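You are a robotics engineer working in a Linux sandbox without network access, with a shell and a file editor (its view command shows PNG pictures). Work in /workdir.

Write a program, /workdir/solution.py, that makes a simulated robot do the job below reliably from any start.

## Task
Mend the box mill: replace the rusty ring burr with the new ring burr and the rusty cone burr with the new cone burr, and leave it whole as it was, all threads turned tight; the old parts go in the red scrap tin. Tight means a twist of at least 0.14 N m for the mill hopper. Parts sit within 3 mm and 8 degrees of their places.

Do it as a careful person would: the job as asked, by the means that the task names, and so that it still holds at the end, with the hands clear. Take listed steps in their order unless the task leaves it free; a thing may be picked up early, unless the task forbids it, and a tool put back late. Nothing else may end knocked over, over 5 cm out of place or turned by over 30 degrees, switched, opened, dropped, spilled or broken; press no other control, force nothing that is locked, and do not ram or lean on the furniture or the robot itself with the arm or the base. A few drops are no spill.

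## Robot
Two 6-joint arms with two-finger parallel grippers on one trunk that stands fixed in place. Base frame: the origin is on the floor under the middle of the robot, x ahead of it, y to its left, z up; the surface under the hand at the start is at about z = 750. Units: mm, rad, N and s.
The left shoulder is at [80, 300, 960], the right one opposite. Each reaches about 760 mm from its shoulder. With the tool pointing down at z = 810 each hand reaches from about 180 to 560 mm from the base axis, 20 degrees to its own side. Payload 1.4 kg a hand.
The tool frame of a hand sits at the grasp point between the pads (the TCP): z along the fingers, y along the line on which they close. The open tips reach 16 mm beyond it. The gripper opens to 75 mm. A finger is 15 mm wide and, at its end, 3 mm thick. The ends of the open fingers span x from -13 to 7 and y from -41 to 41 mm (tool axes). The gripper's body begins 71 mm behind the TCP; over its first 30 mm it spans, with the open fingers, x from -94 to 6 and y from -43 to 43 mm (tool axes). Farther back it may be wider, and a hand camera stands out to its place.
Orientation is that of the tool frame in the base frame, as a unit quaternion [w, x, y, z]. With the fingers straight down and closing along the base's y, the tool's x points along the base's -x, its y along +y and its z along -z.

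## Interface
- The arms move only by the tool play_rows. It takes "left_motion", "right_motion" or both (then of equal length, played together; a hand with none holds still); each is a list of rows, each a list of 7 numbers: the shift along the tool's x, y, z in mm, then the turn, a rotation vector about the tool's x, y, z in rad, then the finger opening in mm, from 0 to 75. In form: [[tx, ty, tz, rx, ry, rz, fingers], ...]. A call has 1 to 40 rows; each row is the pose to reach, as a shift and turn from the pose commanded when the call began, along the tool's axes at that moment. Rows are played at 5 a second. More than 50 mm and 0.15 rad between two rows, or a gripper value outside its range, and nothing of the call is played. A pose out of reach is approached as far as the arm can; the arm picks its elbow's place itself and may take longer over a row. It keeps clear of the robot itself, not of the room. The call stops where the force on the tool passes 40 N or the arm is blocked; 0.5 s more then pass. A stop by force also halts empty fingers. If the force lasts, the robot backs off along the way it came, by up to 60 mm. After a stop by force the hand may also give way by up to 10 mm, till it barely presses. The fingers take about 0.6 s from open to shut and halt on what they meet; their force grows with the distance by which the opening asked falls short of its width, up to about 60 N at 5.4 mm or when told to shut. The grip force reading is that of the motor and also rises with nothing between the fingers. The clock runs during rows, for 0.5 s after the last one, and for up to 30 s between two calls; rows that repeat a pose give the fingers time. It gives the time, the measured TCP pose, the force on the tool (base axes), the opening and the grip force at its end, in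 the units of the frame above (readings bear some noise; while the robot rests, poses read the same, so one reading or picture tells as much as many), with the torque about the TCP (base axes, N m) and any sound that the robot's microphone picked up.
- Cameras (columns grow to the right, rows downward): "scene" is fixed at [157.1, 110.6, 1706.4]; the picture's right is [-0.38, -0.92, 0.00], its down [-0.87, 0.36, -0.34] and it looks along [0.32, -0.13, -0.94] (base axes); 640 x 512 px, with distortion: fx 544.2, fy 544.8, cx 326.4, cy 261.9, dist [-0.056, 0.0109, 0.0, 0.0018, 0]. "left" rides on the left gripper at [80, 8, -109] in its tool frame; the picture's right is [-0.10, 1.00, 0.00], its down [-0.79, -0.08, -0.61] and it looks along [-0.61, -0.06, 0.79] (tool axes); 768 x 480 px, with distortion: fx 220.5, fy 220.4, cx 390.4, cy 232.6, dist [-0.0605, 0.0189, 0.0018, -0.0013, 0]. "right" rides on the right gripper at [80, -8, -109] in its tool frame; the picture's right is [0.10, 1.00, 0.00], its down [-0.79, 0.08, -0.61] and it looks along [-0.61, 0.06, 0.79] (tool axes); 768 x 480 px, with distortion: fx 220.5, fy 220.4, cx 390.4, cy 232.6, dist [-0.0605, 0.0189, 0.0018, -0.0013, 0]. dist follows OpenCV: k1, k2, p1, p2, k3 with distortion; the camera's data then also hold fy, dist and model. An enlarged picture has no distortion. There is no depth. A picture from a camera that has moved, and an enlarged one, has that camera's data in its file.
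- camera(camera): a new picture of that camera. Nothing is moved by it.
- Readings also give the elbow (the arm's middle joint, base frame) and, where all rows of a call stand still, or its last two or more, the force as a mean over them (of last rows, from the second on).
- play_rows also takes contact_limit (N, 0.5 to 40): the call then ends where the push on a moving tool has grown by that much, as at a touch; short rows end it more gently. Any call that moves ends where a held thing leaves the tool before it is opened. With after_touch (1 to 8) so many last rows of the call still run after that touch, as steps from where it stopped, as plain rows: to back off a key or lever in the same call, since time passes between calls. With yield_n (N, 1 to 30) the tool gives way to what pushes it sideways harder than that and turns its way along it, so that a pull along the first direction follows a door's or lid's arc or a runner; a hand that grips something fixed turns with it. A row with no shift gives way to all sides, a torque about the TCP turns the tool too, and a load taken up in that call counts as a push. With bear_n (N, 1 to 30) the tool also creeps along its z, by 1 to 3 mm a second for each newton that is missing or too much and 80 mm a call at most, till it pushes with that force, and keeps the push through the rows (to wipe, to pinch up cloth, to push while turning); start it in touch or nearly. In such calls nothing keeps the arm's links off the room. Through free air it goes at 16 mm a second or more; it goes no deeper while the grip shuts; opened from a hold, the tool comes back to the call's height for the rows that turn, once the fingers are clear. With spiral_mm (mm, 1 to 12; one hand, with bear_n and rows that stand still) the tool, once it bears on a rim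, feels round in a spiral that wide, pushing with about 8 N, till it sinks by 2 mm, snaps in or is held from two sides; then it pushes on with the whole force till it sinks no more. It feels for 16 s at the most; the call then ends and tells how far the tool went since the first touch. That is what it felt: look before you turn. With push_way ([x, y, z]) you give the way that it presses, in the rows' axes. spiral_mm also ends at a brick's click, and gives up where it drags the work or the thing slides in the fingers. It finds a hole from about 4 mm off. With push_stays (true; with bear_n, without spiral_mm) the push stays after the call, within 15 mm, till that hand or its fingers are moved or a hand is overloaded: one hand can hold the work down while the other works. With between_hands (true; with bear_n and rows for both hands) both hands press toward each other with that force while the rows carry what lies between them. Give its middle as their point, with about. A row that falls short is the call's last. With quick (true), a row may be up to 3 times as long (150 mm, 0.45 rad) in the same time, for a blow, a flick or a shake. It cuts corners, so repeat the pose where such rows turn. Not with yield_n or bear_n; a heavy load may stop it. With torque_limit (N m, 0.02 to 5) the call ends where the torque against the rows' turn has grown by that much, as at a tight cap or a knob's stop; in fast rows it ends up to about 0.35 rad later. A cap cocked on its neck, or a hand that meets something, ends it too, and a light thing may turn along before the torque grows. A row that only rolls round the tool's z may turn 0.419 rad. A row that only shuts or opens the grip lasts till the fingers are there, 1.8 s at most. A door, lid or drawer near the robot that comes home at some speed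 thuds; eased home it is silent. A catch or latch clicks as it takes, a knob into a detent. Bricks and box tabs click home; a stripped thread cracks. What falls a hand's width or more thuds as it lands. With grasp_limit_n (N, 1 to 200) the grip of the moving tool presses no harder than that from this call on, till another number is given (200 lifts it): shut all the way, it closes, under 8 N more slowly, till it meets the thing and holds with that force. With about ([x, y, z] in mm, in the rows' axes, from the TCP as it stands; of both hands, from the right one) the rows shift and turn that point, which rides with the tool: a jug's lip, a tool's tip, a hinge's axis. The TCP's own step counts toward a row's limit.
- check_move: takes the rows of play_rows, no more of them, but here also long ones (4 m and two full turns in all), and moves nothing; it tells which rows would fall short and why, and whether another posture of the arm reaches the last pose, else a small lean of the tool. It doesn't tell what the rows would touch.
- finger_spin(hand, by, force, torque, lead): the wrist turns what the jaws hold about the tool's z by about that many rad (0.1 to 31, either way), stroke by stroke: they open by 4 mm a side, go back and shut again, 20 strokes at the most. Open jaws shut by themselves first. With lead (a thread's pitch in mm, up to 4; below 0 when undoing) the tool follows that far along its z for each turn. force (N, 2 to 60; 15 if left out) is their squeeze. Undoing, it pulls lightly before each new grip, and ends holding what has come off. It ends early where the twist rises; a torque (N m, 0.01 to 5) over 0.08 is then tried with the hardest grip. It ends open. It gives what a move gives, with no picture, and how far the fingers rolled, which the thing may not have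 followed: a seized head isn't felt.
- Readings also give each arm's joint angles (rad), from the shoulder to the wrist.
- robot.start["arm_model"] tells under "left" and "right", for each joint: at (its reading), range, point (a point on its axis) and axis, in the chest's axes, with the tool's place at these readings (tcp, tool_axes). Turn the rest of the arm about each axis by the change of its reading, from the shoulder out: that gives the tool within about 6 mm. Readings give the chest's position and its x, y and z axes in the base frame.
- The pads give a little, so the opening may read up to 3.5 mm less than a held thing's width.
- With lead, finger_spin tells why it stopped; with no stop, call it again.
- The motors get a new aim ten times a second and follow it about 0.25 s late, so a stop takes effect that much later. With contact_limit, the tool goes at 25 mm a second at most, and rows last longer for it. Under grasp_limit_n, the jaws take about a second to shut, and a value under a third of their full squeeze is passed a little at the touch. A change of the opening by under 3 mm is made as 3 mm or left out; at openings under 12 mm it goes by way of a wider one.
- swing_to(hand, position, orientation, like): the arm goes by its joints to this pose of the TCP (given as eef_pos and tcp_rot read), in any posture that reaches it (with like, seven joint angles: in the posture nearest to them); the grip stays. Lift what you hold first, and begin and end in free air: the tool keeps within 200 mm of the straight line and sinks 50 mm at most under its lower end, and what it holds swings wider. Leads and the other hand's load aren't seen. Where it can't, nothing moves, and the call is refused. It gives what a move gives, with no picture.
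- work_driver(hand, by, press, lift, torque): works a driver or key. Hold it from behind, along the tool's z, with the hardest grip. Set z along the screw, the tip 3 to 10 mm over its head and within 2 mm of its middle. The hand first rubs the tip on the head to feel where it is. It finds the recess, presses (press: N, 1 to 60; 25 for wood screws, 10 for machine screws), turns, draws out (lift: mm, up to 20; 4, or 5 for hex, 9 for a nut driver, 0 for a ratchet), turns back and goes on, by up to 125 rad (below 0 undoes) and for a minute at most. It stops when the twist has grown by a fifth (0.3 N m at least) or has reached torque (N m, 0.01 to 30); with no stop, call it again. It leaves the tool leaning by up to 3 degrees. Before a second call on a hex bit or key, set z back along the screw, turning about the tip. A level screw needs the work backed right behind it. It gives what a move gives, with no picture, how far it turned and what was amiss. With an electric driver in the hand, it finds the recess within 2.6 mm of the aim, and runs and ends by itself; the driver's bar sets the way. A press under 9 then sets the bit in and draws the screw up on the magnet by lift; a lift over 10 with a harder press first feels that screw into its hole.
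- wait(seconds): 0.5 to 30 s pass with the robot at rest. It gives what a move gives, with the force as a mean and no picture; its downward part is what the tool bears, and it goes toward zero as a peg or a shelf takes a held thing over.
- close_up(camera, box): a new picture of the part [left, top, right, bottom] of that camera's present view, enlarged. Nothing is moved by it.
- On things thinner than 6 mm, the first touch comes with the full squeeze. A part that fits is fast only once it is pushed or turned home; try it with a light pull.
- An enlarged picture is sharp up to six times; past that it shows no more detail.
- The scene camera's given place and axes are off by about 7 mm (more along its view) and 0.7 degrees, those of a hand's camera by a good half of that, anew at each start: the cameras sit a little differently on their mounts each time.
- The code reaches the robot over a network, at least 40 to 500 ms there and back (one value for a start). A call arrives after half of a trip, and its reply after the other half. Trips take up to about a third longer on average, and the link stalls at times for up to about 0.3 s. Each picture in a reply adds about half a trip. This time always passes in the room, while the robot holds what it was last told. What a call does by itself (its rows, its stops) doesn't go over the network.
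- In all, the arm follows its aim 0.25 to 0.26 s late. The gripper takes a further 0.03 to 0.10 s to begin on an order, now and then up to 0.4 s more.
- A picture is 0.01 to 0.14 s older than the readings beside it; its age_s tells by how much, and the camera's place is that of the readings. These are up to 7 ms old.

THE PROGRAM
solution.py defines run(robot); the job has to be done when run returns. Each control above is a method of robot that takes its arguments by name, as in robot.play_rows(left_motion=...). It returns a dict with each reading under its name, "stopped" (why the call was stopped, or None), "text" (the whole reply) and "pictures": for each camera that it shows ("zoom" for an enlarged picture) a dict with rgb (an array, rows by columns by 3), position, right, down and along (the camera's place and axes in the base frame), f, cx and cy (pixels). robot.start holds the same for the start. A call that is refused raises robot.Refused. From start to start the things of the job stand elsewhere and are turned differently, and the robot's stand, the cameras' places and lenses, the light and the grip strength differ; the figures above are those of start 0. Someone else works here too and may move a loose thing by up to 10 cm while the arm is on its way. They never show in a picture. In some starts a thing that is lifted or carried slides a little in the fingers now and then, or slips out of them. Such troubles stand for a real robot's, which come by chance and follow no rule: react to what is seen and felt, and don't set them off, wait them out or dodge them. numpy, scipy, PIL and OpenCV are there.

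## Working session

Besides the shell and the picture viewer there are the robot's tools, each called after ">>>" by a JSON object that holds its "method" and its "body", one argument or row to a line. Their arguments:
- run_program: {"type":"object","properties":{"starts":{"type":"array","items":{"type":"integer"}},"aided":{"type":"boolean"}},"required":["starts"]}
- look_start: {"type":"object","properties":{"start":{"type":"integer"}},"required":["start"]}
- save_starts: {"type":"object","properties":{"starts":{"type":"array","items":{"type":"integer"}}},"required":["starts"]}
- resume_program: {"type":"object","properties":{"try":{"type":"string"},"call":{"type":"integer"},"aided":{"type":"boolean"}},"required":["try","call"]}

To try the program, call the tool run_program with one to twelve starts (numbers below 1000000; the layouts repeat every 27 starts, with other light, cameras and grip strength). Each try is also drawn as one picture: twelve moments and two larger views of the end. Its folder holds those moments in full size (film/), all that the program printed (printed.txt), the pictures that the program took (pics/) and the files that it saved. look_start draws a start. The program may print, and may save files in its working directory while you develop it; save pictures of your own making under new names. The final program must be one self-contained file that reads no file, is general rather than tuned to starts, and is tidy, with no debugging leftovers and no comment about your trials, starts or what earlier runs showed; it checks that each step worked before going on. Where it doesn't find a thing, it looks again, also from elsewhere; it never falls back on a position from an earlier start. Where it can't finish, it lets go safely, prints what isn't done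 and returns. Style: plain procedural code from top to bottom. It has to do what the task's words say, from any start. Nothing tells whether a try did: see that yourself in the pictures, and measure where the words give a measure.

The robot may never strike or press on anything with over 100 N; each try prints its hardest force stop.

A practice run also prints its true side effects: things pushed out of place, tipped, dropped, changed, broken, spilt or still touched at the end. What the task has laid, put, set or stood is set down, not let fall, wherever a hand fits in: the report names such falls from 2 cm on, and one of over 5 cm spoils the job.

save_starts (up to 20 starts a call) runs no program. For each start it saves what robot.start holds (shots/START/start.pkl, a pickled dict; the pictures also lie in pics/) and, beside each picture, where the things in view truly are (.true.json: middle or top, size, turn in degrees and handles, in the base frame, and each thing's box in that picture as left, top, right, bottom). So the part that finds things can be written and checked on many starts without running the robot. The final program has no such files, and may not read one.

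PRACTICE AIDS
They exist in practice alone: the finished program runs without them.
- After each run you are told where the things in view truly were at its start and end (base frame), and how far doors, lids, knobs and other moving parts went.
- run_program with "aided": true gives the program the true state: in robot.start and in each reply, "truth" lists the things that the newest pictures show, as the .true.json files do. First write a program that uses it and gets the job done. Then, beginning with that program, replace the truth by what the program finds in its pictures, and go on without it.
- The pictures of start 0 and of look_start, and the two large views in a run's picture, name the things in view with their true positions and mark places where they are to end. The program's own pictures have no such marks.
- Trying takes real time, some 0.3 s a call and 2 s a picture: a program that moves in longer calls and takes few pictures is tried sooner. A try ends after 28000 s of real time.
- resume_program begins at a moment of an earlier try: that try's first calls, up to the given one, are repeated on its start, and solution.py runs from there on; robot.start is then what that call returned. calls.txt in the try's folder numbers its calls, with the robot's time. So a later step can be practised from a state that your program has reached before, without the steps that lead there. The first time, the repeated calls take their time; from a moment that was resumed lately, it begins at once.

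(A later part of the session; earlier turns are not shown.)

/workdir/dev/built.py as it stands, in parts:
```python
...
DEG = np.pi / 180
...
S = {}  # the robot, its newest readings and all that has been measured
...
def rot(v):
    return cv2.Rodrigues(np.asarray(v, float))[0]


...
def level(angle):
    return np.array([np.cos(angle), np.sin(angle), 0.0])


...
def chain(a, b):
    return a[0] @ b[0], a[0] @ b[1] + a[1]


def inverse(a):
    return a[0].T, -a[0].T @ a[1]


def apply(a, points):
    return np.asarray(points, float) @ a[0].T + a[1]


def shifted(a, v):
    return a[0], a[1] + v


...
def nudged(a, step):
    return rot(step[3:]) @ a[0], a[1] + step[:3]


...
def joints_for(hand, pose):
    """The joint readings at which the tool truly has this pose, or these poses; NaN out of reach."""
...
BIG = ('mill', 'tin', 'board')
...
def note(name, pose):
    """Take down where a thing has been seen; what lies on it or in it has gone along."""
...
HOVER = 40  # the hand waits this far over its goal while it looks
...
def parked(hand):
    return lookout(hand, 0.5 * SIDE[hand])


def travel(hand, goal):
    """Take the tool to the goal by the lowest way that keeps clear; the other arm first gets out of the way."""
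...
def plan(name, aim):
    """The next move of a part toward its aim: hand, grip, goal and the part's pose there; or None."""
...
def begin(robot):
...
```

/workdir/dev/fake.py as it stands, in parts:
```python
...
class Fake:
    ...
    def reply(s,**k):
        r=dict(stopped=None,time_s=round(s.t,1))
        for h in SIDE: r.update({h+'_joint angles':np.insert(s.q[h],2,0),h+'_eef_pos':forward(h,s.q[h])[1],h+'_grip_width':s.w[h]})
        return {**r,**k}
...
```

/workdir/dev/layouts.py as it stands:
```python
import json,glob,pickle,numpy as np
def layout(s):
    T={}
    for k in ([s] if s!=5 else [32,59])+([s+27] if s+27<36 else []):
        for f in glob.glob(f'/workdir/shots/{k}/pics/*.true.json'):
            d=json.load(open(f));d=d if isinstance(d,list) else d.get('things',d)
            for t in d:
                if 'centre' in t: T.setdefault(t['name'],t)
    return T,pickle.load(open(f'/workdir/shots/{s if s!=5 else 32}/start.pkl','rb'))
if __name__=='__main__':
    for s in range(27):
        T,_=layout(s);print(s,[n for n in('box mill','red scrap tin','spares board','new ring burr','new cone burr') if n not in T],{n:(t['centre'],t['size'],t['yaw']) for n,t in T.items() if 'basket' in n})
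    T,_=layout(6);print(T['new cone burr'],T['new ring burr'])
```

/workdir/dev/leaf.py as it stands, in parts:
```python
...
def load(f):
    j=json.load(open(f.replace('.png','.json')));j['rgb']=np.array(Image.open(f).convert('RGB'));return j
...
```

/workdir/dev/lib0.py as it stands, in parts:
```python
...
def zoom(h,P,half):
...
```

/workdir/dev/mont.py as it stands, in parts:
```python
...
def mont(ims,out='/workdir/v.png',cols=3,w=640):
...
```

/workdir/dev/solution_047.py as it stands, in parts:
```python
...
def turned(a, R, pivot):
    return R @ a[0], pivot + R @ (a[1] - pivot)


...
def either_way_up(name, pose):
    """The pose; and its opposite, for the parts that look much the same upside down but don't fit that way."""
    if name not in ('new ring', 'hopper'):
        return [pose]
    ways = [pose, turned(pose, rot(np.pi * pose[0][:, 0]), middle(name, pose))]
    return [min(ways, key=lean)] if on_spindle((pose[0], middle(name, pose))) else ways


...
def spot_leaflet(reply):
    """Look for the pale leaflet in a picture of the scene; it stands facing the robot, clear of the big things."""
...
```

```bash
cd /workdir; ls runs/047_start197/pics | tail -12; ls runs/047_start197/film; cat runs/047_start197/printed.txt; for f in $(ls runs/047_start197/pics/*.json | tail -2); do echo $f; cat $f; done; cat dev/mont.py; sed -n 1,200p dev/fake2.py
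```

```text
165_zoom.json
165_zoom.png
167_zoom.json
167_zoom.png
169_zoom.json
169_zoom.png
176_zoom.json
176_zoom.png
178_zoom.json
178_zoom.png
180_zoom.json
180_zoom.png
00_0s.png
01_19s.png
02_34s.png
03_53s.png
04_66s.png
05_110s.png
06_123s.png
07_170s.png
08_189s.png
09_243s.png
10_269s.png
11_328s.png
Trouble: the new ring slipped from the fingers
Trouble: the new ring lies otherwise than it seemed
Trouble: the new ring slipped from the fingers
Trouble: the right arm finds no clear way
Trouble: the right arm finds no clear way
Trouble: the right arm finds no clear way
Trouble: the right arm finds no clear way
Trouble: the right arm finds no clear way
Not done: set the new ring burr ready; set the new cone burr ready; take the crank off; take the hopper off; put the rusty cone burr in the tin; put the rusty ring burr in the tin; fit the new ring burr; fit the new cone burr; screw the hopper on tight; push the crank on
Trouble: the right arm finds no clear way
Trouble: the right arm finds no clear way
Trouble: the right arm finds no clear way
Trouble: the right arm finds no clear way
Trouble: the right arm finds no clear way
Trouble: the right arm finds no clear way
Trouble: the right arm finds no clear way
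Trouble: the right arm finds no clear way
runs/047_start197/pics/178_zoom.json
{"position": [352.0, -397.4, 937.9], "right": [0.7132, 0.6996, 0.0423], "down": [0.6417, -0.6761, 0.362], "along": [0.2819, -0.2311, -0.9313], "f": 997.6, "cx": 368.8, "cy": 340.2, "age_s": 0.036}runs/047_start197/pics/180_zoom.json
{"position": [352.0, -397.4, 937.9], "right": [0.7132, 0.6996, 0.0423], "down": [0.6417, -0.6761, 0.3622], "along": [0.2821, -0.2312, -0.9312], "f": 997.6, "cx": 368.8, "cy": 340.2, "age_s": 0.034}import sys,glob,numpy as np
from PIL import Image
def mont(ims,out='/workdir/v.png',cols=3,w=640):
    L=[]
    for im in ims:
        if isinstance(im,str): im=Image.open(im).convert('RGB')
        else: im=Image.fromarray(np.ascontiguousarray(im))
        L.append(im.resize((w,int(round(im.height*w/im.width))),Image.LANCZOS))
    h=max(i.height for i in L);rows=(len(L)+cols-1)//cols
    M=Image.new('RGB',(w*min(cols,len(L)),h*rows))
    for i,im in enumerate(L): M.paste(im,(w*(i%cols),h*(i//cols)))
    M.save(out)
if __name__=='__main__':
    run=sorted(glob.glob(f'/workdir/runs/{int(sys.argv[1]):03d}_*'))[0]
    fs=[f for f in sorted(glob.glob(run+'/pics/*.png')) if '/000_' not in f]
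    idx=eval(sys.argv[2]) if len(sys.argv)>2 else range(len(fs))
    print(len(fs))
    mont([fs[i] for i in idx],cols=int(sys.argv[3]) if len(sys.argv)>3 else 3,w=int(sys.argv[4]) if len(sys.argv)>4 else 640)
from fake import *
class Dropper(Fake):
    def play_rows(s,**k):
        h='left' if 'left_motion' in k else 'right';rows=np.array(k[h+'_motion'])
        if s.drop and s.held.get(h,[0])[0]==s.drop[0] and s.P[s.drop[0]][1][2]>905:
            n,_=s.held.pop(h);s.P[n]=s.drop[1](s);s.drop=None;s.w[h]=0;return s.reply()
        T0=forward(h,s.q[h])
        if rows[-1,6]==0 and h not in s.held and (s.w[h]==0 or T0[1][2]>800 and s.w[h]==75 and S['balks']):
            T=chain(T0,(rot(rows[-1,3:6]),rows[-1,:3]));s.q[h]=joints_for(h,T);s.w[h]=0;s.n+=1;d=T[1]-T0[1]
            if abs(d[2])<3 and norm(d)>50 and T[1][2]<790: s.P[s.lost]=shifted(s.P[s.lost],unit(d)*45*[1,1,0]);print('PUSHED')
            return s.reply()
        return super().play_rows(**k)
def crook(s):
    R=rot(5*DEG*Z)@rot(92*DEG*X);return R,s.P['new ring'][1]+[-1,11,10]-R@[34,0,15]
lying=lambda n,x,y,yaw:lambda s:resting(n,rot(yaw*DEG*Z)@rot(model(n)['tilts'][1]*DEG*Y),np.array([x,y,750.]))
C={'a':(8,'hopper',lying('hopper',593,38,120)),'b':(25,'crank',crook),'c':(8,'hopper',lying('hopper',593,38,240)),'d':(16,'hopper',lying('hopper',598,206,20)),'e':(4,'hopper',lying('hopper',540,40,120))}
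for a in sys.argv[1:]:
    k,n,f=C[a];r=Dropper(k);r.drop=n,f;r.lost=n;buf=io.StringIO();t0=time.time()
    with contextlib.redirect_stdout(buf):
        try: core.run(r)
        except Exception:
            import traceback;traceback.print_exc(file=sys.stdout)
    print('#####',a,'calls',r.n,'cpu %.0f'%(time.time()-t0),r.worst,S['calibrated'])
    for l in buf.getvalue().split('\n'):
        if any(w in l for w in('Trouble','Not done','Error','File','SHOVE','PUSHED','mended','PLAN '+n)): print('  ',l[:170],flush=True)
```

```bash
cd /workdir; cat dev/fake.py; cat dev/ed.py; cat dev/build.py; nproc; ls runs/047_start197/pics | grep png | tr '\n' ' '
```

```text
import sys,time,io,contextlib; sys.path.insert(0,'/workdir/dev')
import core
from core import *
from layouts import layout
SAVE[0]=False
class Fake:
    Refused=KeyError
    def __init__(s,k,cone_turn=0):
        T,st=layout(k);s.n=0;s.t=0;s.T=T
        if 'red scrap tin' not in T: T['red scrap tin']=dict(centre=[500,110,764],yaw=30)
        tp=lambda n:(rot(T[n]['yaw']*DEG*Z),np.array([*T[n]['centre'][:2],750.]))
        s.P={'mill':tp('box mill'),'tin':tp('red scrap tin'),'board':tp('spares board')}
        for n,z in(('rusty ring',85),('rusty cone',85),('hopper',85),('crank',141)): s.P[n]=shifted(s.P['mill'],z*Z)
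        for n in('new ring','new cone'):
            t=T[n+' burr'];c=np.array(t['centre'],float);tilt=t['tilt']*DEG
            if t['tilt']==0: s.P[n]=np.eye(3),np.array([c[0],c[1],766.]);continue
            if t['tilt']<60:
                l=apply(inverse(s.P['board']),c);k_=int(abs(l[1])-45>abs(l[0])-70);yaw=heading(s.P['board'][0][:,k_]*np.sign(l[k_]))
            else: yaw=bearing('right',c)+cone_turn*DEG;tilt=(96.3 if n=='new cone' else 90)*DEG
            s.P[n]=resting(n,rot(yaw*Z)@rot(tilt*Y),np.array([c[0],c[1],750.]))
        s.q={h:np.delete(np.array(st[h+'_joint angles']),2) for h in SIDE};s.w={h:75. for h in SIDE};s.held={};s.thread=0
        s.start={**st,**s.reply()};s.worst={}
    def reply(s,**k):
        r=dict(stopped=None,time_s=round(s.t,1))
        for h in SIDE: r.update({h+'_joint angles':np.insert(s.q[h],2,0),h+'_eef_pos':forward(h,s.q[h])[1],h+'_grip_width':s.w[h]})
        return {**r,**k}
    def play_rows(s,**k):
        s.n+=1;h='left' if 'left_motion' in k else 'right';rows=np.array(k[h+'_motion']);T0=last=forward(h,s.q[h]);s.t+=.2*len(rows)+.9;out={}
        assert len(rows)<=40
        for r in rows:
            T=chain(T0,(rot(r[3:6]),r[:3]));g=gap(last,T);assert norm(g[:3])<=50 and norm(g[3:])<=.15,g
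            if s.held.get(h,[0])[0]=='hopper' and 85<=s.P['hopper'][1][2]-750<89.5 and abs(g[5])>.01 and r[6]==0:
                if s.thread+g[5]<0: out['stopped']='torque';break
                s.thread=min(s.thread+g[5],THREAD)
            last=T;q=joints_for(h,T);assert slack(q)>-.1,q;s.q[h]=q
            if h in s.held: s.P[s.held[h][0]]=chain(T,s.held[h][1])
            b=s.T.get('shallow washing basket')
            if b:
                B=arm_balls(h,T,hand_balls(s.w[h]));d=(distances(placed(faces([block((-193,193),(-140,140),(0,70))]),(rot(b['yaw']*DEG*Z),np.array([*b['centre'][:2],750.]))),B[:,:3])[0]-B[:,3]).min()
                s.worst['basket']=min(s.worst.get('basket',1e9),round(d))
        w=rows[-1,6]
        if w==0 and h not in s.held:
            n=min((n for n in s.P if n not in BIG and abs(model(n)['gape']-s.w[h])<3),key=lambda n:min(norm(apply(s.P[n],hh*Z)-apply(last,d*Z)) for hh,d in model(n)['holds']))
            s.held[h]=n,chain(inverse(last),s.P[n]);s.w[h]=model(n)['width']
        elif w>0:
            if h in s.held:
                n,_=s.held.pop(h);P=s.P[n]
                if norm((P[1]-s.P['mill'][1])[:2])<10: s.P[n]=P[0],s.P['mill'][1]+Z*(85+s.thread/np.pi if n=='hopper' else model(n)['home'])
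                else:
                    tilt=min(model(n)['tilts'],key=lambda t:abs(t*DEG-lean(P)))*DEG
                    s.P[n]=resting(n,rot((tilt-lean(P))*unit(np.cross(Z,P[0][:,2])))@P[0],middle(n,P)*[1,1,0]+(750+4*(outside('tin',P[1])<0))*Z)
            s.w[h]=w
        if k.get('bear_n',0)>20: out['heard']='snap'
        return s.reply(**out)
    def camera(s,camera): s.n+=1;return dict(pictures=s.start['pictures'])
def R(): return S['robot']
def pic(): R().n+=1;R().t+=.6;R().pics=getattr(R(),'pics',0)+1
def f_measure(hand,name,*a,**k):
    pic();P=R().P[name]
    if name not in BIG and name!='crank' and name in S['poses']: P=between(S['poses'][name][0][:,2],P[0][:,2])@S['poses'][name][0],P[1]
    return np.float64(.9),P
core.measure=core.measure_roughly=f_measure
core.see_held=lambda hand:pic()
core.measure_mount=lambda hand:S['mount score'].update({hand:.8})
core.spot=lambda hand,wide,name:note(name,R().P[name]) if hand=='right' else None
core.candidates=lambda name,pics,centre:[(np.float64(.8),R().P[name])]
core.scrutinize=lambda hand,name,g:(look_at(hand,middle(name,g),80),f_measure(hand,name))[1]
core.close_up=lambda *a,**k:pic()
core.match=lambda *a,**k:(.9,R().P['crank'])
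core.dbg_fit=lambda *a:None
if __name__=='__main__':
    for a in sys.argv[2:]:
        k,turn=(list(map(int,a.split(':')))+[0])[:2];r=Fake(k,turn);t0=time.time();buf=io.StringIO()
        with contextlib.redirect_stdout(buf):
            try: core.run(r)
            except Exception:
                import traceback;traceback.print_exc(file=sys.stdout)
        L=buf.getvalue().split('\n');open(f'/tmp/fake_{a}.txt','w').write(buf.getvalue())
        print('#####',a,'calls',r.n,'pics',getattr(r,'pics',0),'t %.0f'%r.t,'cpu %.0f'%(time.time()-t0),r.worst,'plans',sum('PLAN' in l for l in L),flush=True)
        if sys.argv[1]=='v': print(buf.getvalue())
        else:
            for l in L:
                if re_ok:=any(w in l for w in(('PLAN','stroke') if sys.argv[1]=='p' else ())+('Trouble','Not done','Error','File')): print('  ',l[:230],flush=True)
def sub(p,a,b,new):
    p='/workdir/src/'+p;s=open(p).read();i=s.index(a);j=s.index(b,i) if b else len(s)
    open(p,'w').write(s[:i]+new+s[j:])
def rep(p,a,new):
    p='/workdir/src/'+p;s=open(p).read();assert s.count(a)==1,(a,s.count(a));open(p,'w').write(s.replace(a,new))
A,B,C,D,E_,F,G,H,I,J='a_head.py b_arm.py c_edges.py d_fit.py e_state.py f_room.py g_see.py h_plan.py i_work.py j_run.py'.split()
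import ast,glob,re,sys,collections
out=[]
for f in sorted(glob.glob('/workdir/src/*.py')):
    src=open(f).read();L=src.rstrip('\n').split('\n');kill=set()
    def isdbg(n): return isinstance(n,ast.Expr) and isinstance(n.value,ast.Call) and getattr(n.value.func,'id','').startswith('dbg')
    for n in ast.walk(ast.parse(src)):
        if isdbg(n) or isinstance(n,ast.If) and all(map(isdbg,n.body)) and not n.orelse: kill|=set(range(n.lineno-1,n.end_lineno))
    out.append('\n'.join(l for i,l in enumerate(L) if i not in kill).strip('\n'))
s='\n\n\n'.join(out)+'\n'
assert 'dbg' not in s
t=ast.parse(s);open('/workdir/dev/built.py','w').write(s)
loads=collections.Counter(n.id for n in ast.walk(t) if isinstance(n,ast.Name) and isinstance(n.ctx,ast.Load))
for n in t.body:
    names=[n.name] if isinstance(n,(ast.FunctionDef,ast.ClassDef)) else [x.id for x in ast.walk(n) if isinstance(x,ast.Name) and isinstance(x.ctx,ast.Store)] if isinstance(n,ast.Assign) else []
    for k in names:
        if not loads[k] and k not in('run','_'): print('unused',k)
    if isinstance(n,ast.FunctionDef):
        ld={x.id for x in ast.walk(n) if isinstance(x,ast.Name) and isinstance(x.ctx,ast.Load)}
        for k in {x.id for x in ast.walk(n) if isinstance(x,ast.Name) and isinstance(x.ctx,ast.Store)}|{a.arg for a in n.args.args}:
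            if k not in ld and k!='_': print('unused local',n.name,k)
print(len(s.split('\n')),'lines; longest',max(map(len,s.split('\n'))),'; >130:',sum(len(l)>130 for l in s.split('\n')))
if 'go' in sys.argv: open('/workdir/solution.py','w').write(s)
2
000_left.png 000_right.png 000_scene.png 002_left.png 003_zoom.png 005_zoom.png 009_right.png 010_zoom.png 012_zoom.png 015_zoom.png 016_zoom.png 018_zoom.png 021_zoom.png 023_zoom.png 026_zoom.png 029_zoom.png 031_zoom.png 035_zoom.png 037_zoom.png 038_zoom.png 041_zoom.png 044_zoom.png 046_zoom.png 048_zoom.png 053_zoom.png 055_zoom.png 058_zoom.png 059_zoom.png 062_zoom.png 064_zoom.png 066_zoom.png 079_zoom.png 082_zoom.png 084_zoom.png 086_zoom.png 090_zoom.png 092_zoom.png 095_zoom.png 096_zoom.png 098_zoom.png 100_zoom.png 102_zoom.png 108_zoom.png 110_zoom.png 112_zoom.png 124_zoom.png 126_zoom.png 128_zoom.png 130_zoom.png 134_zoom.png 136_zoom.png 139_zoom.png 141_zoom.png 143_zoom.png 145_zoom.png 147_zoom.png 149_zoom.png 151_zoom.png 153_zoom.png 155_zoom.png 157_zoom.png 160_zoom.png 162_zoom.png 165_zoom.png 167_zoom.png 169_zoom.png 176_zoom.png 178_zoom.png 180_zoom.png 
```

```bash
cd /workdir; python3 -c "
import sys;sys.path.insert(0,'dev')
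from mont import mont
import glob
fs=[f for f in sorted(glob.glob('runs/047_start197/pics/*zoom.png'))]
print(len(fs))
mont(fs[-32:][::2]+[fs[-1]],cols=6,w=300)
"
```

```text
64
```

View /workdir/v.png

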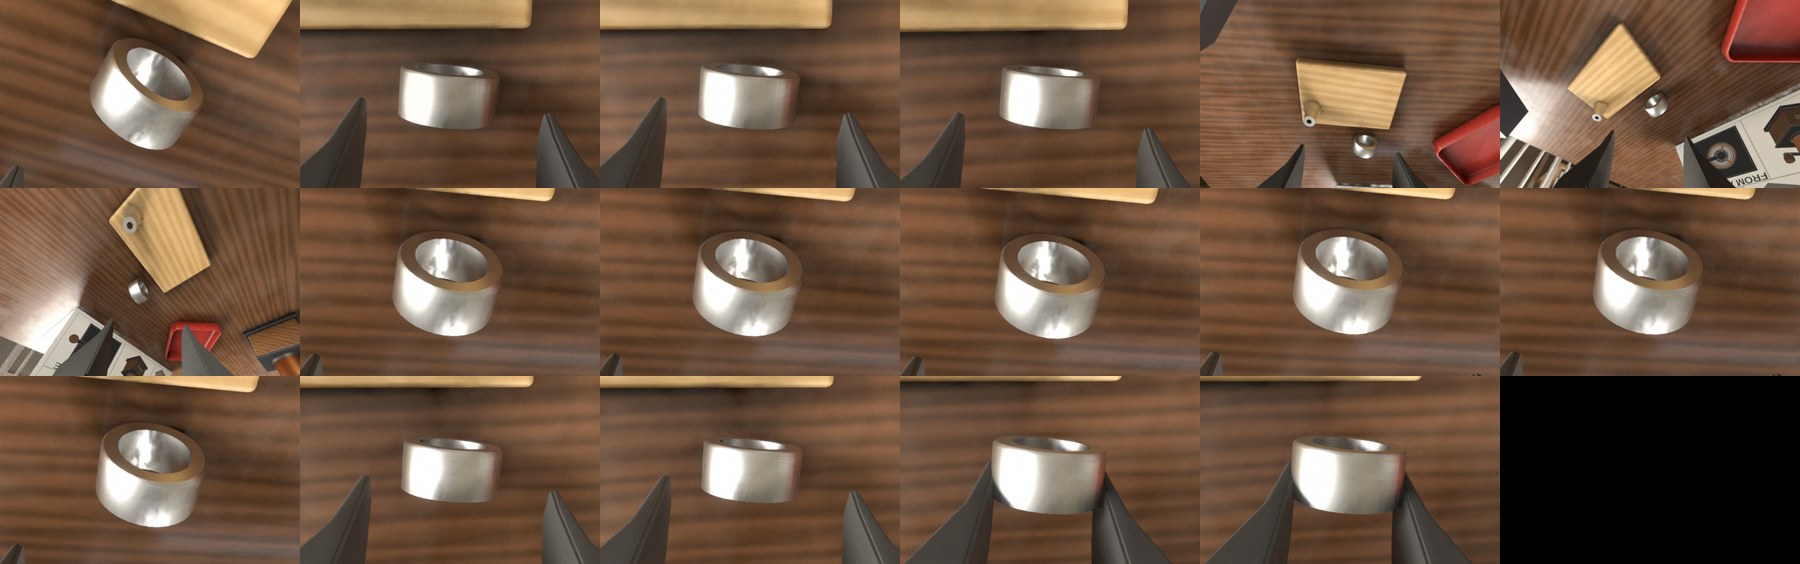

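```bash
cd /workdir; cat dev/core.py | head -40; cat > dev/r197.py <<'EOF'
from fake import *
import json
def setup(seed=0):
    rng=np.random.default_rng(seed)
    r=Fake(8);begin(r)
    for n in BIG: note(n,r.P[n])
    note('leaflet',(rot(-45*DEG*Z),np.array([679,-466,750.])-67*level(-45*DEG)))
    for n in('rusty ring','rusty cone','hopper','crank'): note(n,r.P[n])
    S['poses']['new cone']=r.P['board']
    S['worker']='right';S['calibrated']=['right'];S['busy']='right';S['crank turn']=np.eye(3)
    r.q['left']=joints_for('left',parked('left'))
    j=json.load(open('/workdir/runs/047_start197/pics/180_zoom.json'))
    return r,j
if __name__=='__main__':
    import pickle
    r,j=setup()
    print(S['poses']['leaflet'])
    # tool pose: zoom camera position + known mount; orientation by search
    print(j)
    print(S['mount']['right'])
EOF
cd dev; python3 r197.py; cat ../runs/047_start197/pics/009_right.json; python3 - <<'EOF'
import json,glob
for f in sorted(glob.glob('/workdir/runs/047_start197/pics/*zoom.json'))[-12:]:
    print(f[-14:],open(f).read())
EOF
```

```text
import glob as _g,os as _o,time as _t
for _f in sorted(_g.glob('/workdir/src/*.py')):
    if not _o.path.basename(_f).startswith('z'): exec(compile(open(_f).read(),_f,'exec'))
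np.set_printoptions(precision=2,suppress=True,linewidth=220)
SAVE=[True]
def draw(pic,shape,pose,img=None,col=(0,255,0)):
    im=np.ascontiguousarray(pic['rgb']).copy() if img is None else img
    for u,v in outline(pic,shape,pose)[1]: cv2.circle(im,(int(u*16),int(v*16)),14,col,-1,cv2.LINE_AA,4)
    return im
def _n(): return getattr(S['robot'],'n',0)
def dbg(*a):
    print('[%d]'%_n(),*[np.round(x,2) if isinstance(x,(float,np.floating,np.ndarray)) else x for x in a])
    if a[0]=='=====' and SAVE[0]: keep('s%03d'%_n())
TRUE={'mill':'box mill','tin':'red scrap tin','board':'spares board','crank':'mill crank','hopper':'mill hopper'}
def true(name): return getattr(S['robot'],'truth',{}).get(TRUE.get(name,name+' burr'))
def dbg_fit(tag,name,pic,score,guess,found):
    dbg(' ',tag,name,score,'moved',np.round(gap(guess,found)*[1,1,1,57.3,57.3,57.3],1),'at',np.round(found[1],1))
    if SAVE[0]:
        import pickle
        _o.makedirs('fits',exist_ok=True);f='fits/%03d_%s_%s'%(_n(),tag,name.replace(' ','_'))
        cv2.imwrite(f+'.jpg',draw(pic,model(name)['edges'],found)[...,::-1])
        pickle.dump(({k:v for k,v in pic.items() if k not in('img','rgb')},guess,found,score,{k:v for k,v in S.items() if k not in('robot','now','views')},dict(getattr(S['robot'],'truth',{}))),open(f+'.pkl','wb'))
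def dbg_truth(tag,hand,name):
    P=S['poses'][name];t=true(name);r=S['now'];o=''
    if 'mill' in S['poses'] and norm(in_mill(P)[1][:2])<20:
        a=bearing(hand,P[1]);d=rot(-a*Z)@S['poses']['mill'][0]@in_mill(P)[1];o='in mill %s lean %.1f'%(np.round(d,1),lean(in_mill(P))/DEG)
        m=true('mill');o+=' | mill %s y%s'%(m['centre'],m['yaw']) if m else ''
    else: o='middle %s lean %.0f'%(np.round(middle(name),1),lean(P)/DEG)
    if t: o+=' | true %s y%s t%s'%(t['centre'],t['yaw'],t['tilt'])
    dbg('   ',tag,name,o,'F',r.get(hand+'_contact_force'),'w',opening(hand))
def dbg_plan(name,cost,hand,grip,goal,pose):
    f=lambda T:'%s tilt %.0f q %s'%(np.round(T[1]),np.arccos(min(1,-T[0][2,2]))/DEG,np.round(joints_for(hand,T)[2:],2))
    dbg('PLAN',name,hand,'->',goal,cost,'slant %.0f'%(np.arccos(-grip[0][2,2])/DEG),'| from',f(chain(S['poses'][name],inverse(grip))),'| to',f(chain(pose,inverse(grip))),'lean %.0f'%(lean(pose)/DEG))
def keep(name):
    import pickle
    _o.makedirs('states',exist_ok=True);pickle.dump({k:v for k,v in S.items() if k not in('robot','now','views')}|{'views':{h:{k:(np.zeros(v.shape,np.uint8) if k=='rgb' else v) for k,v in p.items() if k!='img'} for h,p in S['views'].items()}},open('states/'+name+'.pkl','wb'))
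def restore(robot,path):
    import pickle
    S.clear();S.update(pickle.load(open(path,'rb')));S['robot']=robot;S['now']=robot.start
def between(a, b):
(array([[ 0.71,  0.71,  0.  ],
       [-0.71,  0.71,  0.  ],
       [ 0.  ,  0.  ,  1.  ]]), array([ 631.62, -418.62,  750.  ]))
{'position': [352.0, -397.4, 937.9], 'right': [0.7132, 0.6996, 0.0423], 'down': [0.6417, -0.6761, 0.3622], 'along': [0.2821, -0.2312, -0.9312], 'f': 997.6, 'cx': 368.8, 'cy': 340.2, 'age_s': 0.034}
(array([[ 0.1 , -0.79, -0.61],
       [ 1.  ,  0.08,  0.06],
       [ 0.  , -0.61,  0.79]]), array([  78.61,   -9.19, -109.05]))
{"position": [237.2, -307.4, 1073.8], "right": [-0.0909, 0.9952, -0.0349], "down": [0.5305, 0.078, 0.8442], "along": [0.8428, 0.0582, -0.535], "f": 220.5, "cx": 390.4, "cy": 232.6, "fy": 220.4, "dist": [-0.0605, 0.0189, 0.0018, -0.0013, 0], "model": "radial", "age_s": 0.016}/151_zoom.json {"position": [296.6, -339.5, 937.7], "right": [0.6566, 0.7542, -0.0047], "down": [0.4499, -0.3867, 0.805], "along": [0.6053, -0.5307, -0.5933], "f": 1289.5, "cx": 367.5, "cy": 588.7, "age_s": 0.028}
/153_zoom.json {"position": [296.6, -339.5, 937.7], "right": [0.6567, 0.7542, -0.0047], "down": [0.4499, -0.3867, 0.8049], "along": [0.6052, -0.5307, -0.5933], "f": 1289.5, "cx": 367.5, "cy": 588.7, "age_s": 0.029}
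/155_zoom.json {"position": [296.6, -339.5, 937.7], "right": [0.6567, 0.7542, -0.0047], "down": [0.4499, -0.3868, 0.8049], "along": [0.6052, -0.5307, -0.5934], "f": 1289.5, "cx": 367.5, "cy": 588.7, "age_s": 0.03}
/157_zoom.json {"position": [296.5, -339.5, 937.6], "right": [0.6567, 0.7541, -0.0047], "down": [0.45, -0.3868, 0.8048], "along": [0.6051, -0.5307, -0.5935], "f": 1288.1, "cx": 373.3, "cy": 600.1, "age_s": 0.038}
/160_zoom.json {"position": [296.5, -339.5, 937.6], "right": [0.6567, 0.7541, -0.0047], "down": [0.45, -0.3869, 0.8048], "along": [0.605, -0.5307, -0.5935], "f": 1288.1, "cx": 373.3, "cy": 600.1, "age_s": 0.039}
/162_zoom.json {"position": [296.5, -339.6, 937.6], "right": [0.6568, 0.7541, -0.0047], "down": [0.4501, -0.3869, 0.8047], "along": [0.605, -0.5307, -0.5936], "f": 1288.1, "cx": 373.3, "cy": 600.1, "age_s": 0.016}
/165_zoom.json {"position": [352.2, -394.9, 944.9], "right": [0.7141, 0.6984, 0.0469], "down": [0.6361, -0.6755, 0.3731], "along": [0.2923, -0.2366, -0.9266], "f": 1104.6, "cx": 403.3, "cy": 396.1, "age_s": 0.026}
/167_zoom.json {"position": [352.4, -394.5, 945.1], "right": [0.7134, 0.6991, 0.047], "down": [0.6367, -0.6748, 0.3733], "along": [0.2928, -0.2364, -0.9265], "f": 1104.6, "cx": 403.3, "cy": 396.1, "age_s": 0.024}
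/169_zoom.json {"position": [352.3, -394.5, 945.1], "right": [0.7135, 0.6991, 0.047], "down": [0.6367, -0.6748, 0.3732], "along": [0.2927, -0.2364, -0.9265], "f": 1104.6, "cx": 403.3, "cy": 396.1, "age_s": 0.021}
/176_zoom.json {"position": [352.0, -397.2, 938.0], "right": [0.7131, 0.6998, 0.0423], "down": [0.6419, -0.6759, 0.362], "along": [0.282, -0.2309, -0.9313], "f": 997.6, "cx": 368.8, "cy": 340.2, "age_s": 0.026}
/178_zoom.json {"position": [352.0, -397.4, 937.9], "right": [0.7132, 0.6996, 0.0423], "down": [0.6417, -0.6761, 0.362], "along": [0.2819, -0.2311, -0.9313], "f": 997.6, "cx": 368.8, "cy": 340.2, "age_s": 0.036}
/180_zoom.json {"position": [352.0, -397.4, 937.9], "right": [0.7132, 0.6996, 0.0423], "down": [0.6417, -0.6761, 0.3622], "along": [0.2821, -0.2312, -0.9312], "f": 997.6, "cx": 368.8, "cy": 340.2, "age_s": 0.034}
```

```bash
cd /workdir/dev; cat > r197.py <<'EOF'
from fake import *
import json
def setup(seed=0,noise=1):
    rng=np.random.default_rng(seed)
    r=Fake(8);begin(r)
    for n in BIG: note(n,r.P[n])
    note('leaflet',(rot(-45*DEG*Z),np.array([679,-466,750.])-67*level(-45*DEG)))
    for n in('rusty ring','rusty cone','hopper','crank'): note(n,r.P[n])
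    S['poses']['new cone']=r.P['board']
    S['worker']='right';S['calibrated']=['right'];S['busy']='right';S['crank turn']=np.eye(3)
    r.q['left']=joints_for('left',parked('left'))
    j=json.load(open('/workdir/runs/047_start197/pics/180_zoom.json'))
    cam=Rotation.from_matrix(np.array([j['right'],j['down'],j['along']]).T).as_matrix(),np.array(j['position'])
    T=chain(cam,inverse(S['mount']['right']))
    T=nudged(T,noise*rng.normal(size=6)*[3,3,2,.03,.03,.03])
    r.q['right']=joints_for('right',T);r.w['right']=40.2;S['now']=r.reply();S['fingers']['right']=0.
    Rr=rot((139+noise*4*rng.normal())*DEG*Z)@rot(90*DEG*Y)
    P=Rr,apply(T,10*Z)-Rr@(17.5*Z)
    note('new ring',P);g=chain(inverse(T),P);S['held']['right']='new ring',g;r.held['right']='new ring',g;r.P['new ring']=P
    return r,T
if __name__=='__main__':
    for seed in range(10):
        r,T=setup(seed,seed>0)
        if not seed: print(T,r.q['right'])
        S['attempt']=3
        hand,grip,goal,pose=plan('new ring','table')
        G=chain(shifted(pose,HOVER*Z),inverse(grip))
        try: travel(hand,G);print('ok')
        except Trouble as e: print(e)
EOF
python3 r197.py
```

```text
(array([[-0.61,  0.78, -0.17],
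       [ 0.74,  0.63,  0.23],
       [ 0.29,  0.02, -0.96]]), array([ 388.4 , -424.52,  811.03])) [-0.47  0.86  1.38  1.17  1.44  0.4 ]
[0] PLAN new ring right -> side 1.68 slant 106 | from [ 388. -425.  811.] tilt 17 q [1.38 1.17 1.44 0.4 ] | to [ 355. -520.  781.] tilt 19 q [ 1.43  1.    1.85 -0.4 ] lean 88
[0] travel right [ 355.46 -519.55  820.75] rise 0 margin 30 rows 10
ok
[0] PLAN new ring right -> side 1.6 slant 106 | from [ 389. -422.  812.] tilt 16 q [1.36 1.18 1.48 0.42] | to [298. -64. 781.] tilt 18 q [ 1.56  0.98  1.77 -0.29] lean 89
[0] travel right [298.29 -64.34 820.87] rise 125 margin 30 rows 29
ok
[0] PLAN new ring right -> side 1.58 slant 106 | from [ 389. -426.  810.] tilt 16 q [1.34 1.2  1.53 0.42] | to [ 355. -520.  781.] tilt 17 q [ 1.45  0.99  1.81 -0.51] lean 89
[0] travel right [ 355.29 -520.09  820.93] rise 0 margin 30 rows 11
ok
[0] PLAN new ring right -> side 1.54 slant 105 | from [ 395. -432.  812.] tilt 15 q [1.34 1.17 1.45 0.4 ] | to [298. -64. 781.] tilt 16 q [ 1.52  1.01  1.69 -0.31] lean 90
[0] travel right [298.2  -64.49 820.79] rise 125 margin 30 rows 28
ok
[0] PLAN new ring right -> side 1.6 slant 105 | from [ 386. -425.  814.] tilt 16 q [1.43 1.12 1.41 0.37] | to [298. -64. 781.] tilt 17 q [ 1.55  0.99  1.76 -0.21] lean 89
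[0] travel right [297.8  -64.28 820.62] rise 125 margin 30 rows 27
ok
[0] PLAN new ring right -> side 1.64 slant 108 | from [ 386. -428.  811.] tilt 18 q [1.33 1.22 1.45 0.39] | to [298. -64. 781.] tilt 20 q [ 1.49  1.04  1.79 -0.25] lean 89
[0] travel right [298.3  -63.92 820.69] rise 125 margin 30 rows 29
ok
[0] PLAN new ring right -> side 1.7 slant 107 | from [ 392. -419.  806.] tilt 18 q [1.33 1.2  1.46 0.39] | to [ 356. -520.  781.] tilt 20 q [ 1.41  1.02  1.86 -0.41] lean 88
[0] travel right [ 355.66 -519.67  820.79] rise 0 margin 30 rows 10
ok
[0] PLAN new ring right -> side 1.73 slant 105 | from [ 388. -424.  810.] tilt 15 q [1.42 1.12 1.45 0.43] | to [ 395. -479.  781.] tilt 19 q [ 1.33  1.05  1.85 -0.28] lean 88
[0] travel right [ 395.23 -479.48  820.87] rise 0 margin 30 rows 11
ok
[0] PLAN new ring right -> side 1.56 slant 103 | from [ 383. -429.  808.] tilt 14 q [1.49 1.06 1.42 0.37] | to [298. -65. 781.] tilt 15 q [ 1.59  0.95  1.73 -0.24] lean 89
[0] travel right [297.71 -64.62 820.73] rise 125 margin 30 rows 27
ok
[0] PLAN new ring right -> side 1.8 slant 108 | from [ 386. -424.  808.] tilt 19 q [1.35 1.2  1.44 0.41] | to [ 356. -520.  781.] tilt 22 q [ 1.4   1.02  1.9  -0.38] lean 87
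[0] travel right [ 355.9  -519.53  820.72] rise 0 margin 30 rows 11
ok
```

```bash
cd /workdir/dev; cat > r197b.py <<'EOF'
from r197 import *
from PIL import Image
import importlib.util
spec=importlib.util.spec_from_file_location('sol','/workdir/dev/solution_047.py');sol=importlib.util.module_from_spec(spec);spec.loader.exec_module(sol)
r,T=setup(0,0)
sol.S.update(S);sol.S['poses']=dict(S['poses']);del sol.S['poses']['leaflet']
d=json.load(open('/workdir/runs/047_start197/pics/000_scene.json'));d['rgb']=np.array(Image.open('/workdir/runs/047_start197/pics/000_scene.png').convert('RGB'))
sol.spot_leaflet(dict(pictures=dict(scene=d)));L=sol.S['poses'].get('leaflet');print(L)
for seed in range(int(sys.argv[1]),int(sys.argv[2])):
    r,T=setup(seed,1);rng=np.random.default_rng(seed+99)
    if L: note('leaflet',L)
    S['offsets']['right']=rng.normal(size=6)*[.8,1.5,1.5,3,2,3]*DEG*.8
    r.q['right']=joints_for('right',T);S['now']=r.reply()
    P=S['poses']['new ring'];sw=rng.uniform(-24,24)
    P=turned(P,rot(sw*DEG*T[0][:,1]),apply(T,8*Z));P=shifted(P,-rng.uniform(0,6)*Z)
    flip=seed%3==0
    if flip: P=either_way_up('new ring',P)[1]
    g=chain(inverse(T),P);S['held']['right']='new ring',g;note('new ring',P)
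    S['attempt']=3
    buf=io.StringIO()
    with contextlib.redirect_stdout(buf):
        m=plan('new ring','table');res='noplan'
        if m:
            hand,grip,goal,pose=m
            G=chain(shifted(pose,HOVER*Z),inverse(grip))
            try: travel(hand,G);res='ok'
            except Trouble as e: res='FAIL'
            except AssertionError: res='assert'
    print(seed,res,flip,round(sw),' | '.join(x[4:] for x in buf.getvalue().split('\n'))[:250],flush=True)
EOF
(python3 r197b.py 0 20 > /tmp/a.txt 2>&1 &) ; python3 r197b.py 20 40 > /tmp/b.txt 2>&1; sleep 3; cat /tmp/a.txt /tmp/b.txt
```

```text
(array([[ 0.7 ,  0.71,  0.  ],
       [-0.71,  0.7 ,  0.  ],
       [ 0.  ,  0.  ,  1.  ]]), array([ 613.91, -400.67,  750.  ]))
0 ok True -10 PLAN new ring right -> side 2.34 slant 65 | from [ 389. -425.  812.] tilt 16 q [1.39 1.13 1.48 0.31] | to [ 343. -525.  783.] tilt 30 q [ 1.64  0.94  2.04 -1.51] lean 86 | travel right [ 343.   -524.61  822.82] rise 25 margin 30 rows 20 | 
1 ok False 14 PLAN new ring right -> side 1.42 slant 92 | from [ 389. -422.  812.] tilt 16 q [1.35 1.16 1.51 0.38] | to [316. -27. 786.] tilt 7 q [ 1.56  0.8   1.72 -0.22] lean 89 | travel right [315.58 -26.56 826.46] rise 100 margin 14 rows 25 | 
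2 ok False 18 PLAN new ring right -> side 1.41 slant 88 | from [ 389. -426.  810.] tilt 16 q [1.32 1.17 1.54 0.41] | to [315. -26. 783.] tilt 7 q [ 1.64  0.7   1.69 -0.09] lean 89 | travel right [315.14 -26.1  823.32] rise 100 margin 14 rows 24 | 
3 ok True 19 PLAN new ring right -> side 2.33 slant 93 | from [ 395. -432.  812.] tilt 15 q [1.32 1.22 1.47 0.36] | to [ 336. -528.  784.] tilt 4 q [ 1.87  0.76  1.53 -1.69] lean 90 | travel right [ 336.49 -527.81  824.28] rise 0 margin 30 rows 19 | 
4 ok False -10 PLAN new ring right -> side 1.69 slant 115 | from [ 386. -425.  814.] tilt 16 q [1.42 1.17 1.38 0.44] | to [297. -64. 784.] tilt 17 q [ 1.53  1.05  1.73 -0.15] lean 99 | travel right [297.15 -64.25 824.32] rise 125 margin 30 rows 28 | 
5 ok False 11 PLAN new ring right -> side 1.43 slant 97 | from [ 386. -428.  811.] tilt 18 q [1.34 1.22 1.45 0.38] | to [316. -25. 783.] tilt 10 q [ 1.45  0.95  1.72 -0.14] lean 89 | travel right [316.33 -25.14 823.45] rise 100 margin 14 rows 26 | 
6 ok True 18 PLAN new ring right -> side 2.17 slant 91 | from [ 392. -419.  806.] tilt 18 q [1.29 1.2  1.47 0.35] | to [ 339. -529.  784.] tilt 10 q [ 1.66  0.92  1.57 -1.65] lean 88 | travel right [ 339.12 -528.64  823.64] rise 0 margin 30 rows 18 | 
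7 ok False -9 PLAN new ring right -> side 1.89 slant 113 | from [ 388. -424.  810.] tilt 15 q [1.41 1.13 1.42 0.5 ] | to [298. -63. 781.] tilt 26 q [ 1.38  1.16  1.83 -0.11] lean 88 | travel right [298.3 -63.2 820.8] rise 125 margin 30 rows 29 | 
8 ok False -4 PLAN new ring right -> side 1.5 slant 107 | from [ 383. -429.  808.] tilt 14 q [1.49 0.98 1.46 0.35] | to [297. -63. 786.] tilt 18 q [ 1.49  0.99  1.79 -0.24] lean 89 | travel right [297.16 -63.37 826.42] rise 125 margin 30 rows 27 | 
9 ok True -1 PLAN new ring right -> side 2.15 slant 71 | from [ 386. -424.  808.] tilt 19 q [1.3  1.25 1.42 0.36] | to [ 363. -525.  785.] tilt 23 q [ 1.63  0.94  1.9  -1.64] lean 87 | travel right [ 363.16 -525.24  825.22] rise 0 margin 30 rows 20 | 
10 ok False -17 PLAN new ring right -> side 2.09 slant 122 | from [ 385. -427.  809.] tilt 17 q [1.4  1.21 1.41 0.36] | to [ 298. -103.  783.] tilt 26 q [ 1.61  1.08  1.87 -0.22] lean 97 | travel right [ 297.85 -102.9   822.75] rise 125 margin 30 rows 28 | 
11 ok False -21 PLAN new ring right -> side 2.11 slant 125 | from [ 389. -420.  813.] tilt 16 q [1.39 1.15 1.48 0.42] | to [ 278. -102.  784.] tilt 29 q [ 1.59  1.07  1.93 -0.15] lean 97 | travel right [ 277.99 -102.12  823.63] rise 125 margin 30 rows 28 | 
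12 ok True 14 PLAN new ring right -> side 2.16 slant 85 | from [ 388. -421.  813.] tilt 19 q [1.32 1.26 1.43 0.33] | to [ 340. -528.  786.] tilt 11 q [ 1.72  0.92  1.66 -1.66] lean 88 | travel right [ 339.52 -528.35  826.18] rise 0 margin 30 rows 19 | 
13 ok False 16 PLAN new ring right -> side 1.64 slant 93 | from [ 394. -434.  813.] tilt 18 q [1.26 1.25 1.49 0.29] | to [315. -24. 783.] tilt 17 q [ 1.52  0.87  1.88 -0.02] lean 85 | travel right [314.92 -24.36 822.74] rise 125 margin 30 rows 27 | 
14 ok False 0 PLAN new ring right -> side 1.61 slant 103 | from [ 390. -427.  808.] tilt 13 q [1.42 1.2  1.49 0.3 ] | to [297. -64. 782.] tilt 15 q [ 1.59  1.04  1.72 -0.26] lean 89 | travel right [297.17 -64.38 822.05] rise 125 margin 30 rows 27 | 
15 ok True -3 PLAN new ring right -> side 2.18 slant 70 | from [ 384. -427.  812.] tilt 17 q [1.4  1.14 1.43 0.37] | to [ 343. -182.  784.] tilt 20 q [ 2.22  0.47  1.88 -1.55] lean 90 | travel right [ 343.34 -182.49  823.65] rise 100 margin 30 rows 34 | 
16 ok False 6 PLAN new ring right -> side 1.57 slant 104 | from [ 387. -423.  813.] tilt 20 q [1.32 1.21 1.43 0.44] | to [297. -64. 783.] tilt 19 q [ 1.58  0.94  1.82 -0.04] lean 87 | travel right [296.67 -63.78 823.32] rise 100 margin 14 rows 25 | 
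17 ok False -10 PLAN new ring right -> side 1.7 slant 112 | from [ 392. -423.  810.] tilt 13 q [1.44 1.15 1.45 0.35] | to [297. -65. 784.] tilt 14 q [ 1.6   0.99  1.74 -0.32] lean 99 | travel right [297.34 -64.94 823.98] rise 125 margin 30 rows 28 | 
18 ok True 9 PLAN new ring right -> side 2.15 slant 82 | from [ 387. -428.  812.] tilt 18 q [1.34 1.17 1.5  0.42] | to [ 360. -527.  783.] tilt 11 q [ 1.78  0.74  1.73 -1.61] lean 89 | travel right [ 359.9  -526.53  822.92] rise 0 margin 30 rows 19 | 
19 ok False 8 PLAN new ring right -> side 1.48 slant 98 | from [ 387. -422.  812.] tilt 17 q [1.39 1.25 1.44 0.46] | to [315. -25. 787.] tilt 17 q [ 1.42  1.05  1.83 -0.06] lean 86 | travel right [315.18 -24.5  826.52] rise 100 margin 14 rows 26 | 
(array([[ 0.7 ,  0.71,  0.  ],
       [-0.71,  0.7 ,  0.  ],
       [ 0.  ,  0.  ,  1.  ]]), array([ 613.91, -400.67,  750.  ]))
20 ok False 3 PLAN new ring right -> side 1.59 slant 104 | from [ 387. -421.  814.] tilt 18 q [1.39 1.2  1.43 0.4 ] | to [298. -64. 781.] tilt 16 q [ 1.6   0.96  1.76 -0.28] lean 89 | travel right [298.02 -64.44 820.92] rise 125 margin 30 rows 28 | 
21 ok True 2 PLAN new ring right -> side 2.16 slant 74 | from [ 389. -420.  807.] tilt 19 q [1.37 1.21 1.34 0.44] | to [ 361. -525.  783.] tilt 18 q [ 1.8   0.79  1.82 -1.63] lean 89 | travel right [ 361.13 -525.19  822.82] rise 0 margin 30 rows 21 | 
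22 ok False -3 PLAN new ring right -> side 1.87 slant 110 | from [ 384. -428.  808.] tilt 17 q [1.36 1.23 1.42 0.42] | to [298. -63. 783.] tilt 26 q [ 1.5   1.08  1.89 -0.19] lean 85 | travel right [297.71 -63.08 823.12] rise 125 margin 30 rows 29 | 
23 ok False 13 PLAN new ring right -> side 1.72 slant 91 | from [ 390. -424.  811.] tilt 14 q [1.41 1.09 1.52 0.5 ] | to [315. -25. 782.] tilt 17 q [1.55 0.78 1.9  0.05] lean 85 | travel right [315.25 -24.6  821.88] rise 125 margin 14 rows 27 | 
24 ok True 20 PLAN new ring right -> side 2.31 slant 94 | from [ 392. -423.  809.] tilt 16 q [1.35 1.14 1.41 0.38] | to [ 340. -529.  782.] tilt 13 q [ 1.61  0.98  1.49 -1.68] lean 87 | travel right [ 339.73 -528.97  822.04] rise 0 margin 30 rows 19 | 
25 ok False -15 PLAN new ring right -> side 1.88 slant 119 | from [ 389. -425.  810.] tilt 14 q [1.43 1.18 1.48 0.39] | to [298. -64. 784.] tilt 23 q [ 1.53  1.08  1.85 -0.24] lean 97 | travel right [297.91 -63.57 823.55] rise 125 margin 30 rows 29 | 
26 ok False 14 PLAN new ring right -> side 1.42 slant 96 | from [ 383. -434.  813.] tilt 20 q [1.3  1.27 1.45 0.39] | to [315. -25. 786.] tilt 12 q [ 1.47  0.95  1.79 -0.07] lean 88 | travel right [315.15 -25.33 825.98] rise 100 margin 14 rows 26 | 
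27 ok True 21 PLAN new ring right -> side 2.21 slant 95 | from [ 392. -422.  813.] tilt 16 q [1.3  1.16 1.51 0.41] | to [ 338. -529.  784.] tilt 11 q [ 1.66  0.87  1.53 -1.65] lean 88 | travel right [ 338.4  -529.14  823.53] rise 0 margin 30 rows 18 | 
28 ok False 22 PLAN new ring right -> side 1.42 slant 84 | from [ 385. -424.  811.] tilt 16 q [1.38 1.18 1.51 0.32] | to [ 355. -492.  786.] tilt 10 q [1.79 0.69 1.79 0.26] lean 89 | travel right [ 354.65 -492.09  825.57] rise 0 margin 30 rows 7 | 
29 ok False 20 PLAN new ring right -> side 1.42 slant 86 | from [ 387. -424.  811.] tilt 17 q [1.41 1.14 1.4  0.42] | to [314. -27. 786.] tilt 12 q [ 1.75  0.62  1.72 -0.12] lean 88 | travel right [314.08 -27.03 825.73] rise 100 margin 14 rows 25 | 
30 ok True 20 PLAN new ring right -> side 2.32 slant 94 | from [ 393. -422.  809.] tilt 16 q [1.36 1.18 1.44 0.37] | to [ 337. -527.  783.] tilt 4 q [ 1.9   0.72  1.49 -1.64] lean 90 | travel right [ 336.63 -527.47  823.08] rise 0 margin 30 rows 18 | 
31 ok False -24 PLAN new ring right -> side 2.27 slant 129 | from [ 387. -424.  812.] tilt 16 q [1.39 1.17 1.47 0.35] | to [ 279. -102.  782.] tilt 32 q [ 1.56  1.13  1.9  -0.22] lean 97 | travel right [ 278.66 -101.92  822.33] rise 125 margin 30 rows 28 | 
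32 ok False 19 PLAN new ring right -> side 1.63 slant 87 | from [ 391. -422.  811.] tilt 17 q [1.41 1.16 1.35 0.39] | to [314. -26. 785.] tilt 20 q [ 1.72  0.68  1.86 -0.08] lean 83 | travel right [313.79 -25.61 825.13] rise 100 margin 14 rows 26 | 
33 ok True 2 PLAN new ring right -> side 2.11 slant 77 | from [ 390. -426.  812.] tilt 15 q [1.45 1.13 1.4  0.41] | to [ 361. -526.  786.] tilt 15 q [ 1.83  0.78  1.78 -1.65] lean 89 | travel right [ 361.09 -525.96  826.41] rise 0 margin 30 rows 20 | 
34 ok False 15 PLAN new ring right -> side 1.43 slant 92 | from [ 388. -428.  816.] tilt 18 q [1.35 1.27 1.4  0.36] | to [315. -26. 786.] tilt 11 q [ 1.6   0.87  1.72 -0.15] lean 88 | travel right [314.79 -26.01 826.04] rise 100 margin 14 rows 26 | 
35 ok False 12 PLAN new ring right -> side 1.43 slant 97 | from [ 385. -422.  813.] tilt 19 q [1.33 1.25 1.46 0.44] | to [316. -26. 785.] tilt 8 q [ 1.41  0.99  1.68 -0.12] lean 90 | travel right [316.32 -25.54 824.87] rise 200 margin 30 rows 28 | 
36 ok True 20 PLAN new ring right -> side 2.18 slant 92 | from [ 385. -425.  811.] tilt 18 q [1.36 1.25 1.39 0.44] | to [ 361. -529.  783.] tilt 11 q [ 1.61  1.03  1.5  -1.7 ] lean 88 | travel right [ 360.81 -528.89  823.3 ] rise 0 margin 30 rows 20 | 
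37 ok False 21 PLAN new ring right -> side 1.42 slant 87 | from [ 391. -426.  808.] tilt 19 q [1.27 1.16 1.42 0.39] | to [ 373. -476.  782.] tilt 3 q [1.71 0.61 1.53 0.01] lean 90 | travel right [ 373.31 -476.16  822.25] rise 0 margin 30 rows 7 | 
38 ok False 3 PLAN new ring right -> side 1.52 slant 105 | from [ 393. -424.  812.] tilt 18 q [1.31 1.23 1.45 0.4 ] | to [298. -64. 783.] tilt 15 q [ 1.55  1.01  1.71 -0.26] lean 90 | travel right [297.99 -64.5  822.83] rise 125 margin 30 rows 28 | 
39 ok True 7 PLAN new ring right -> side 2.25 slant 83 | from [ 388. -424.  811.] tilt 14 q [1.47 1.15 1.49 0.36] | to [ 340. -527.  782.] tilt 13 q [ 1.74  0.94  1.73 -1.62] lean 88 | travel right [ 340.15 -526.98  821.66] rise 0 margin 30 rows 19 | 
```

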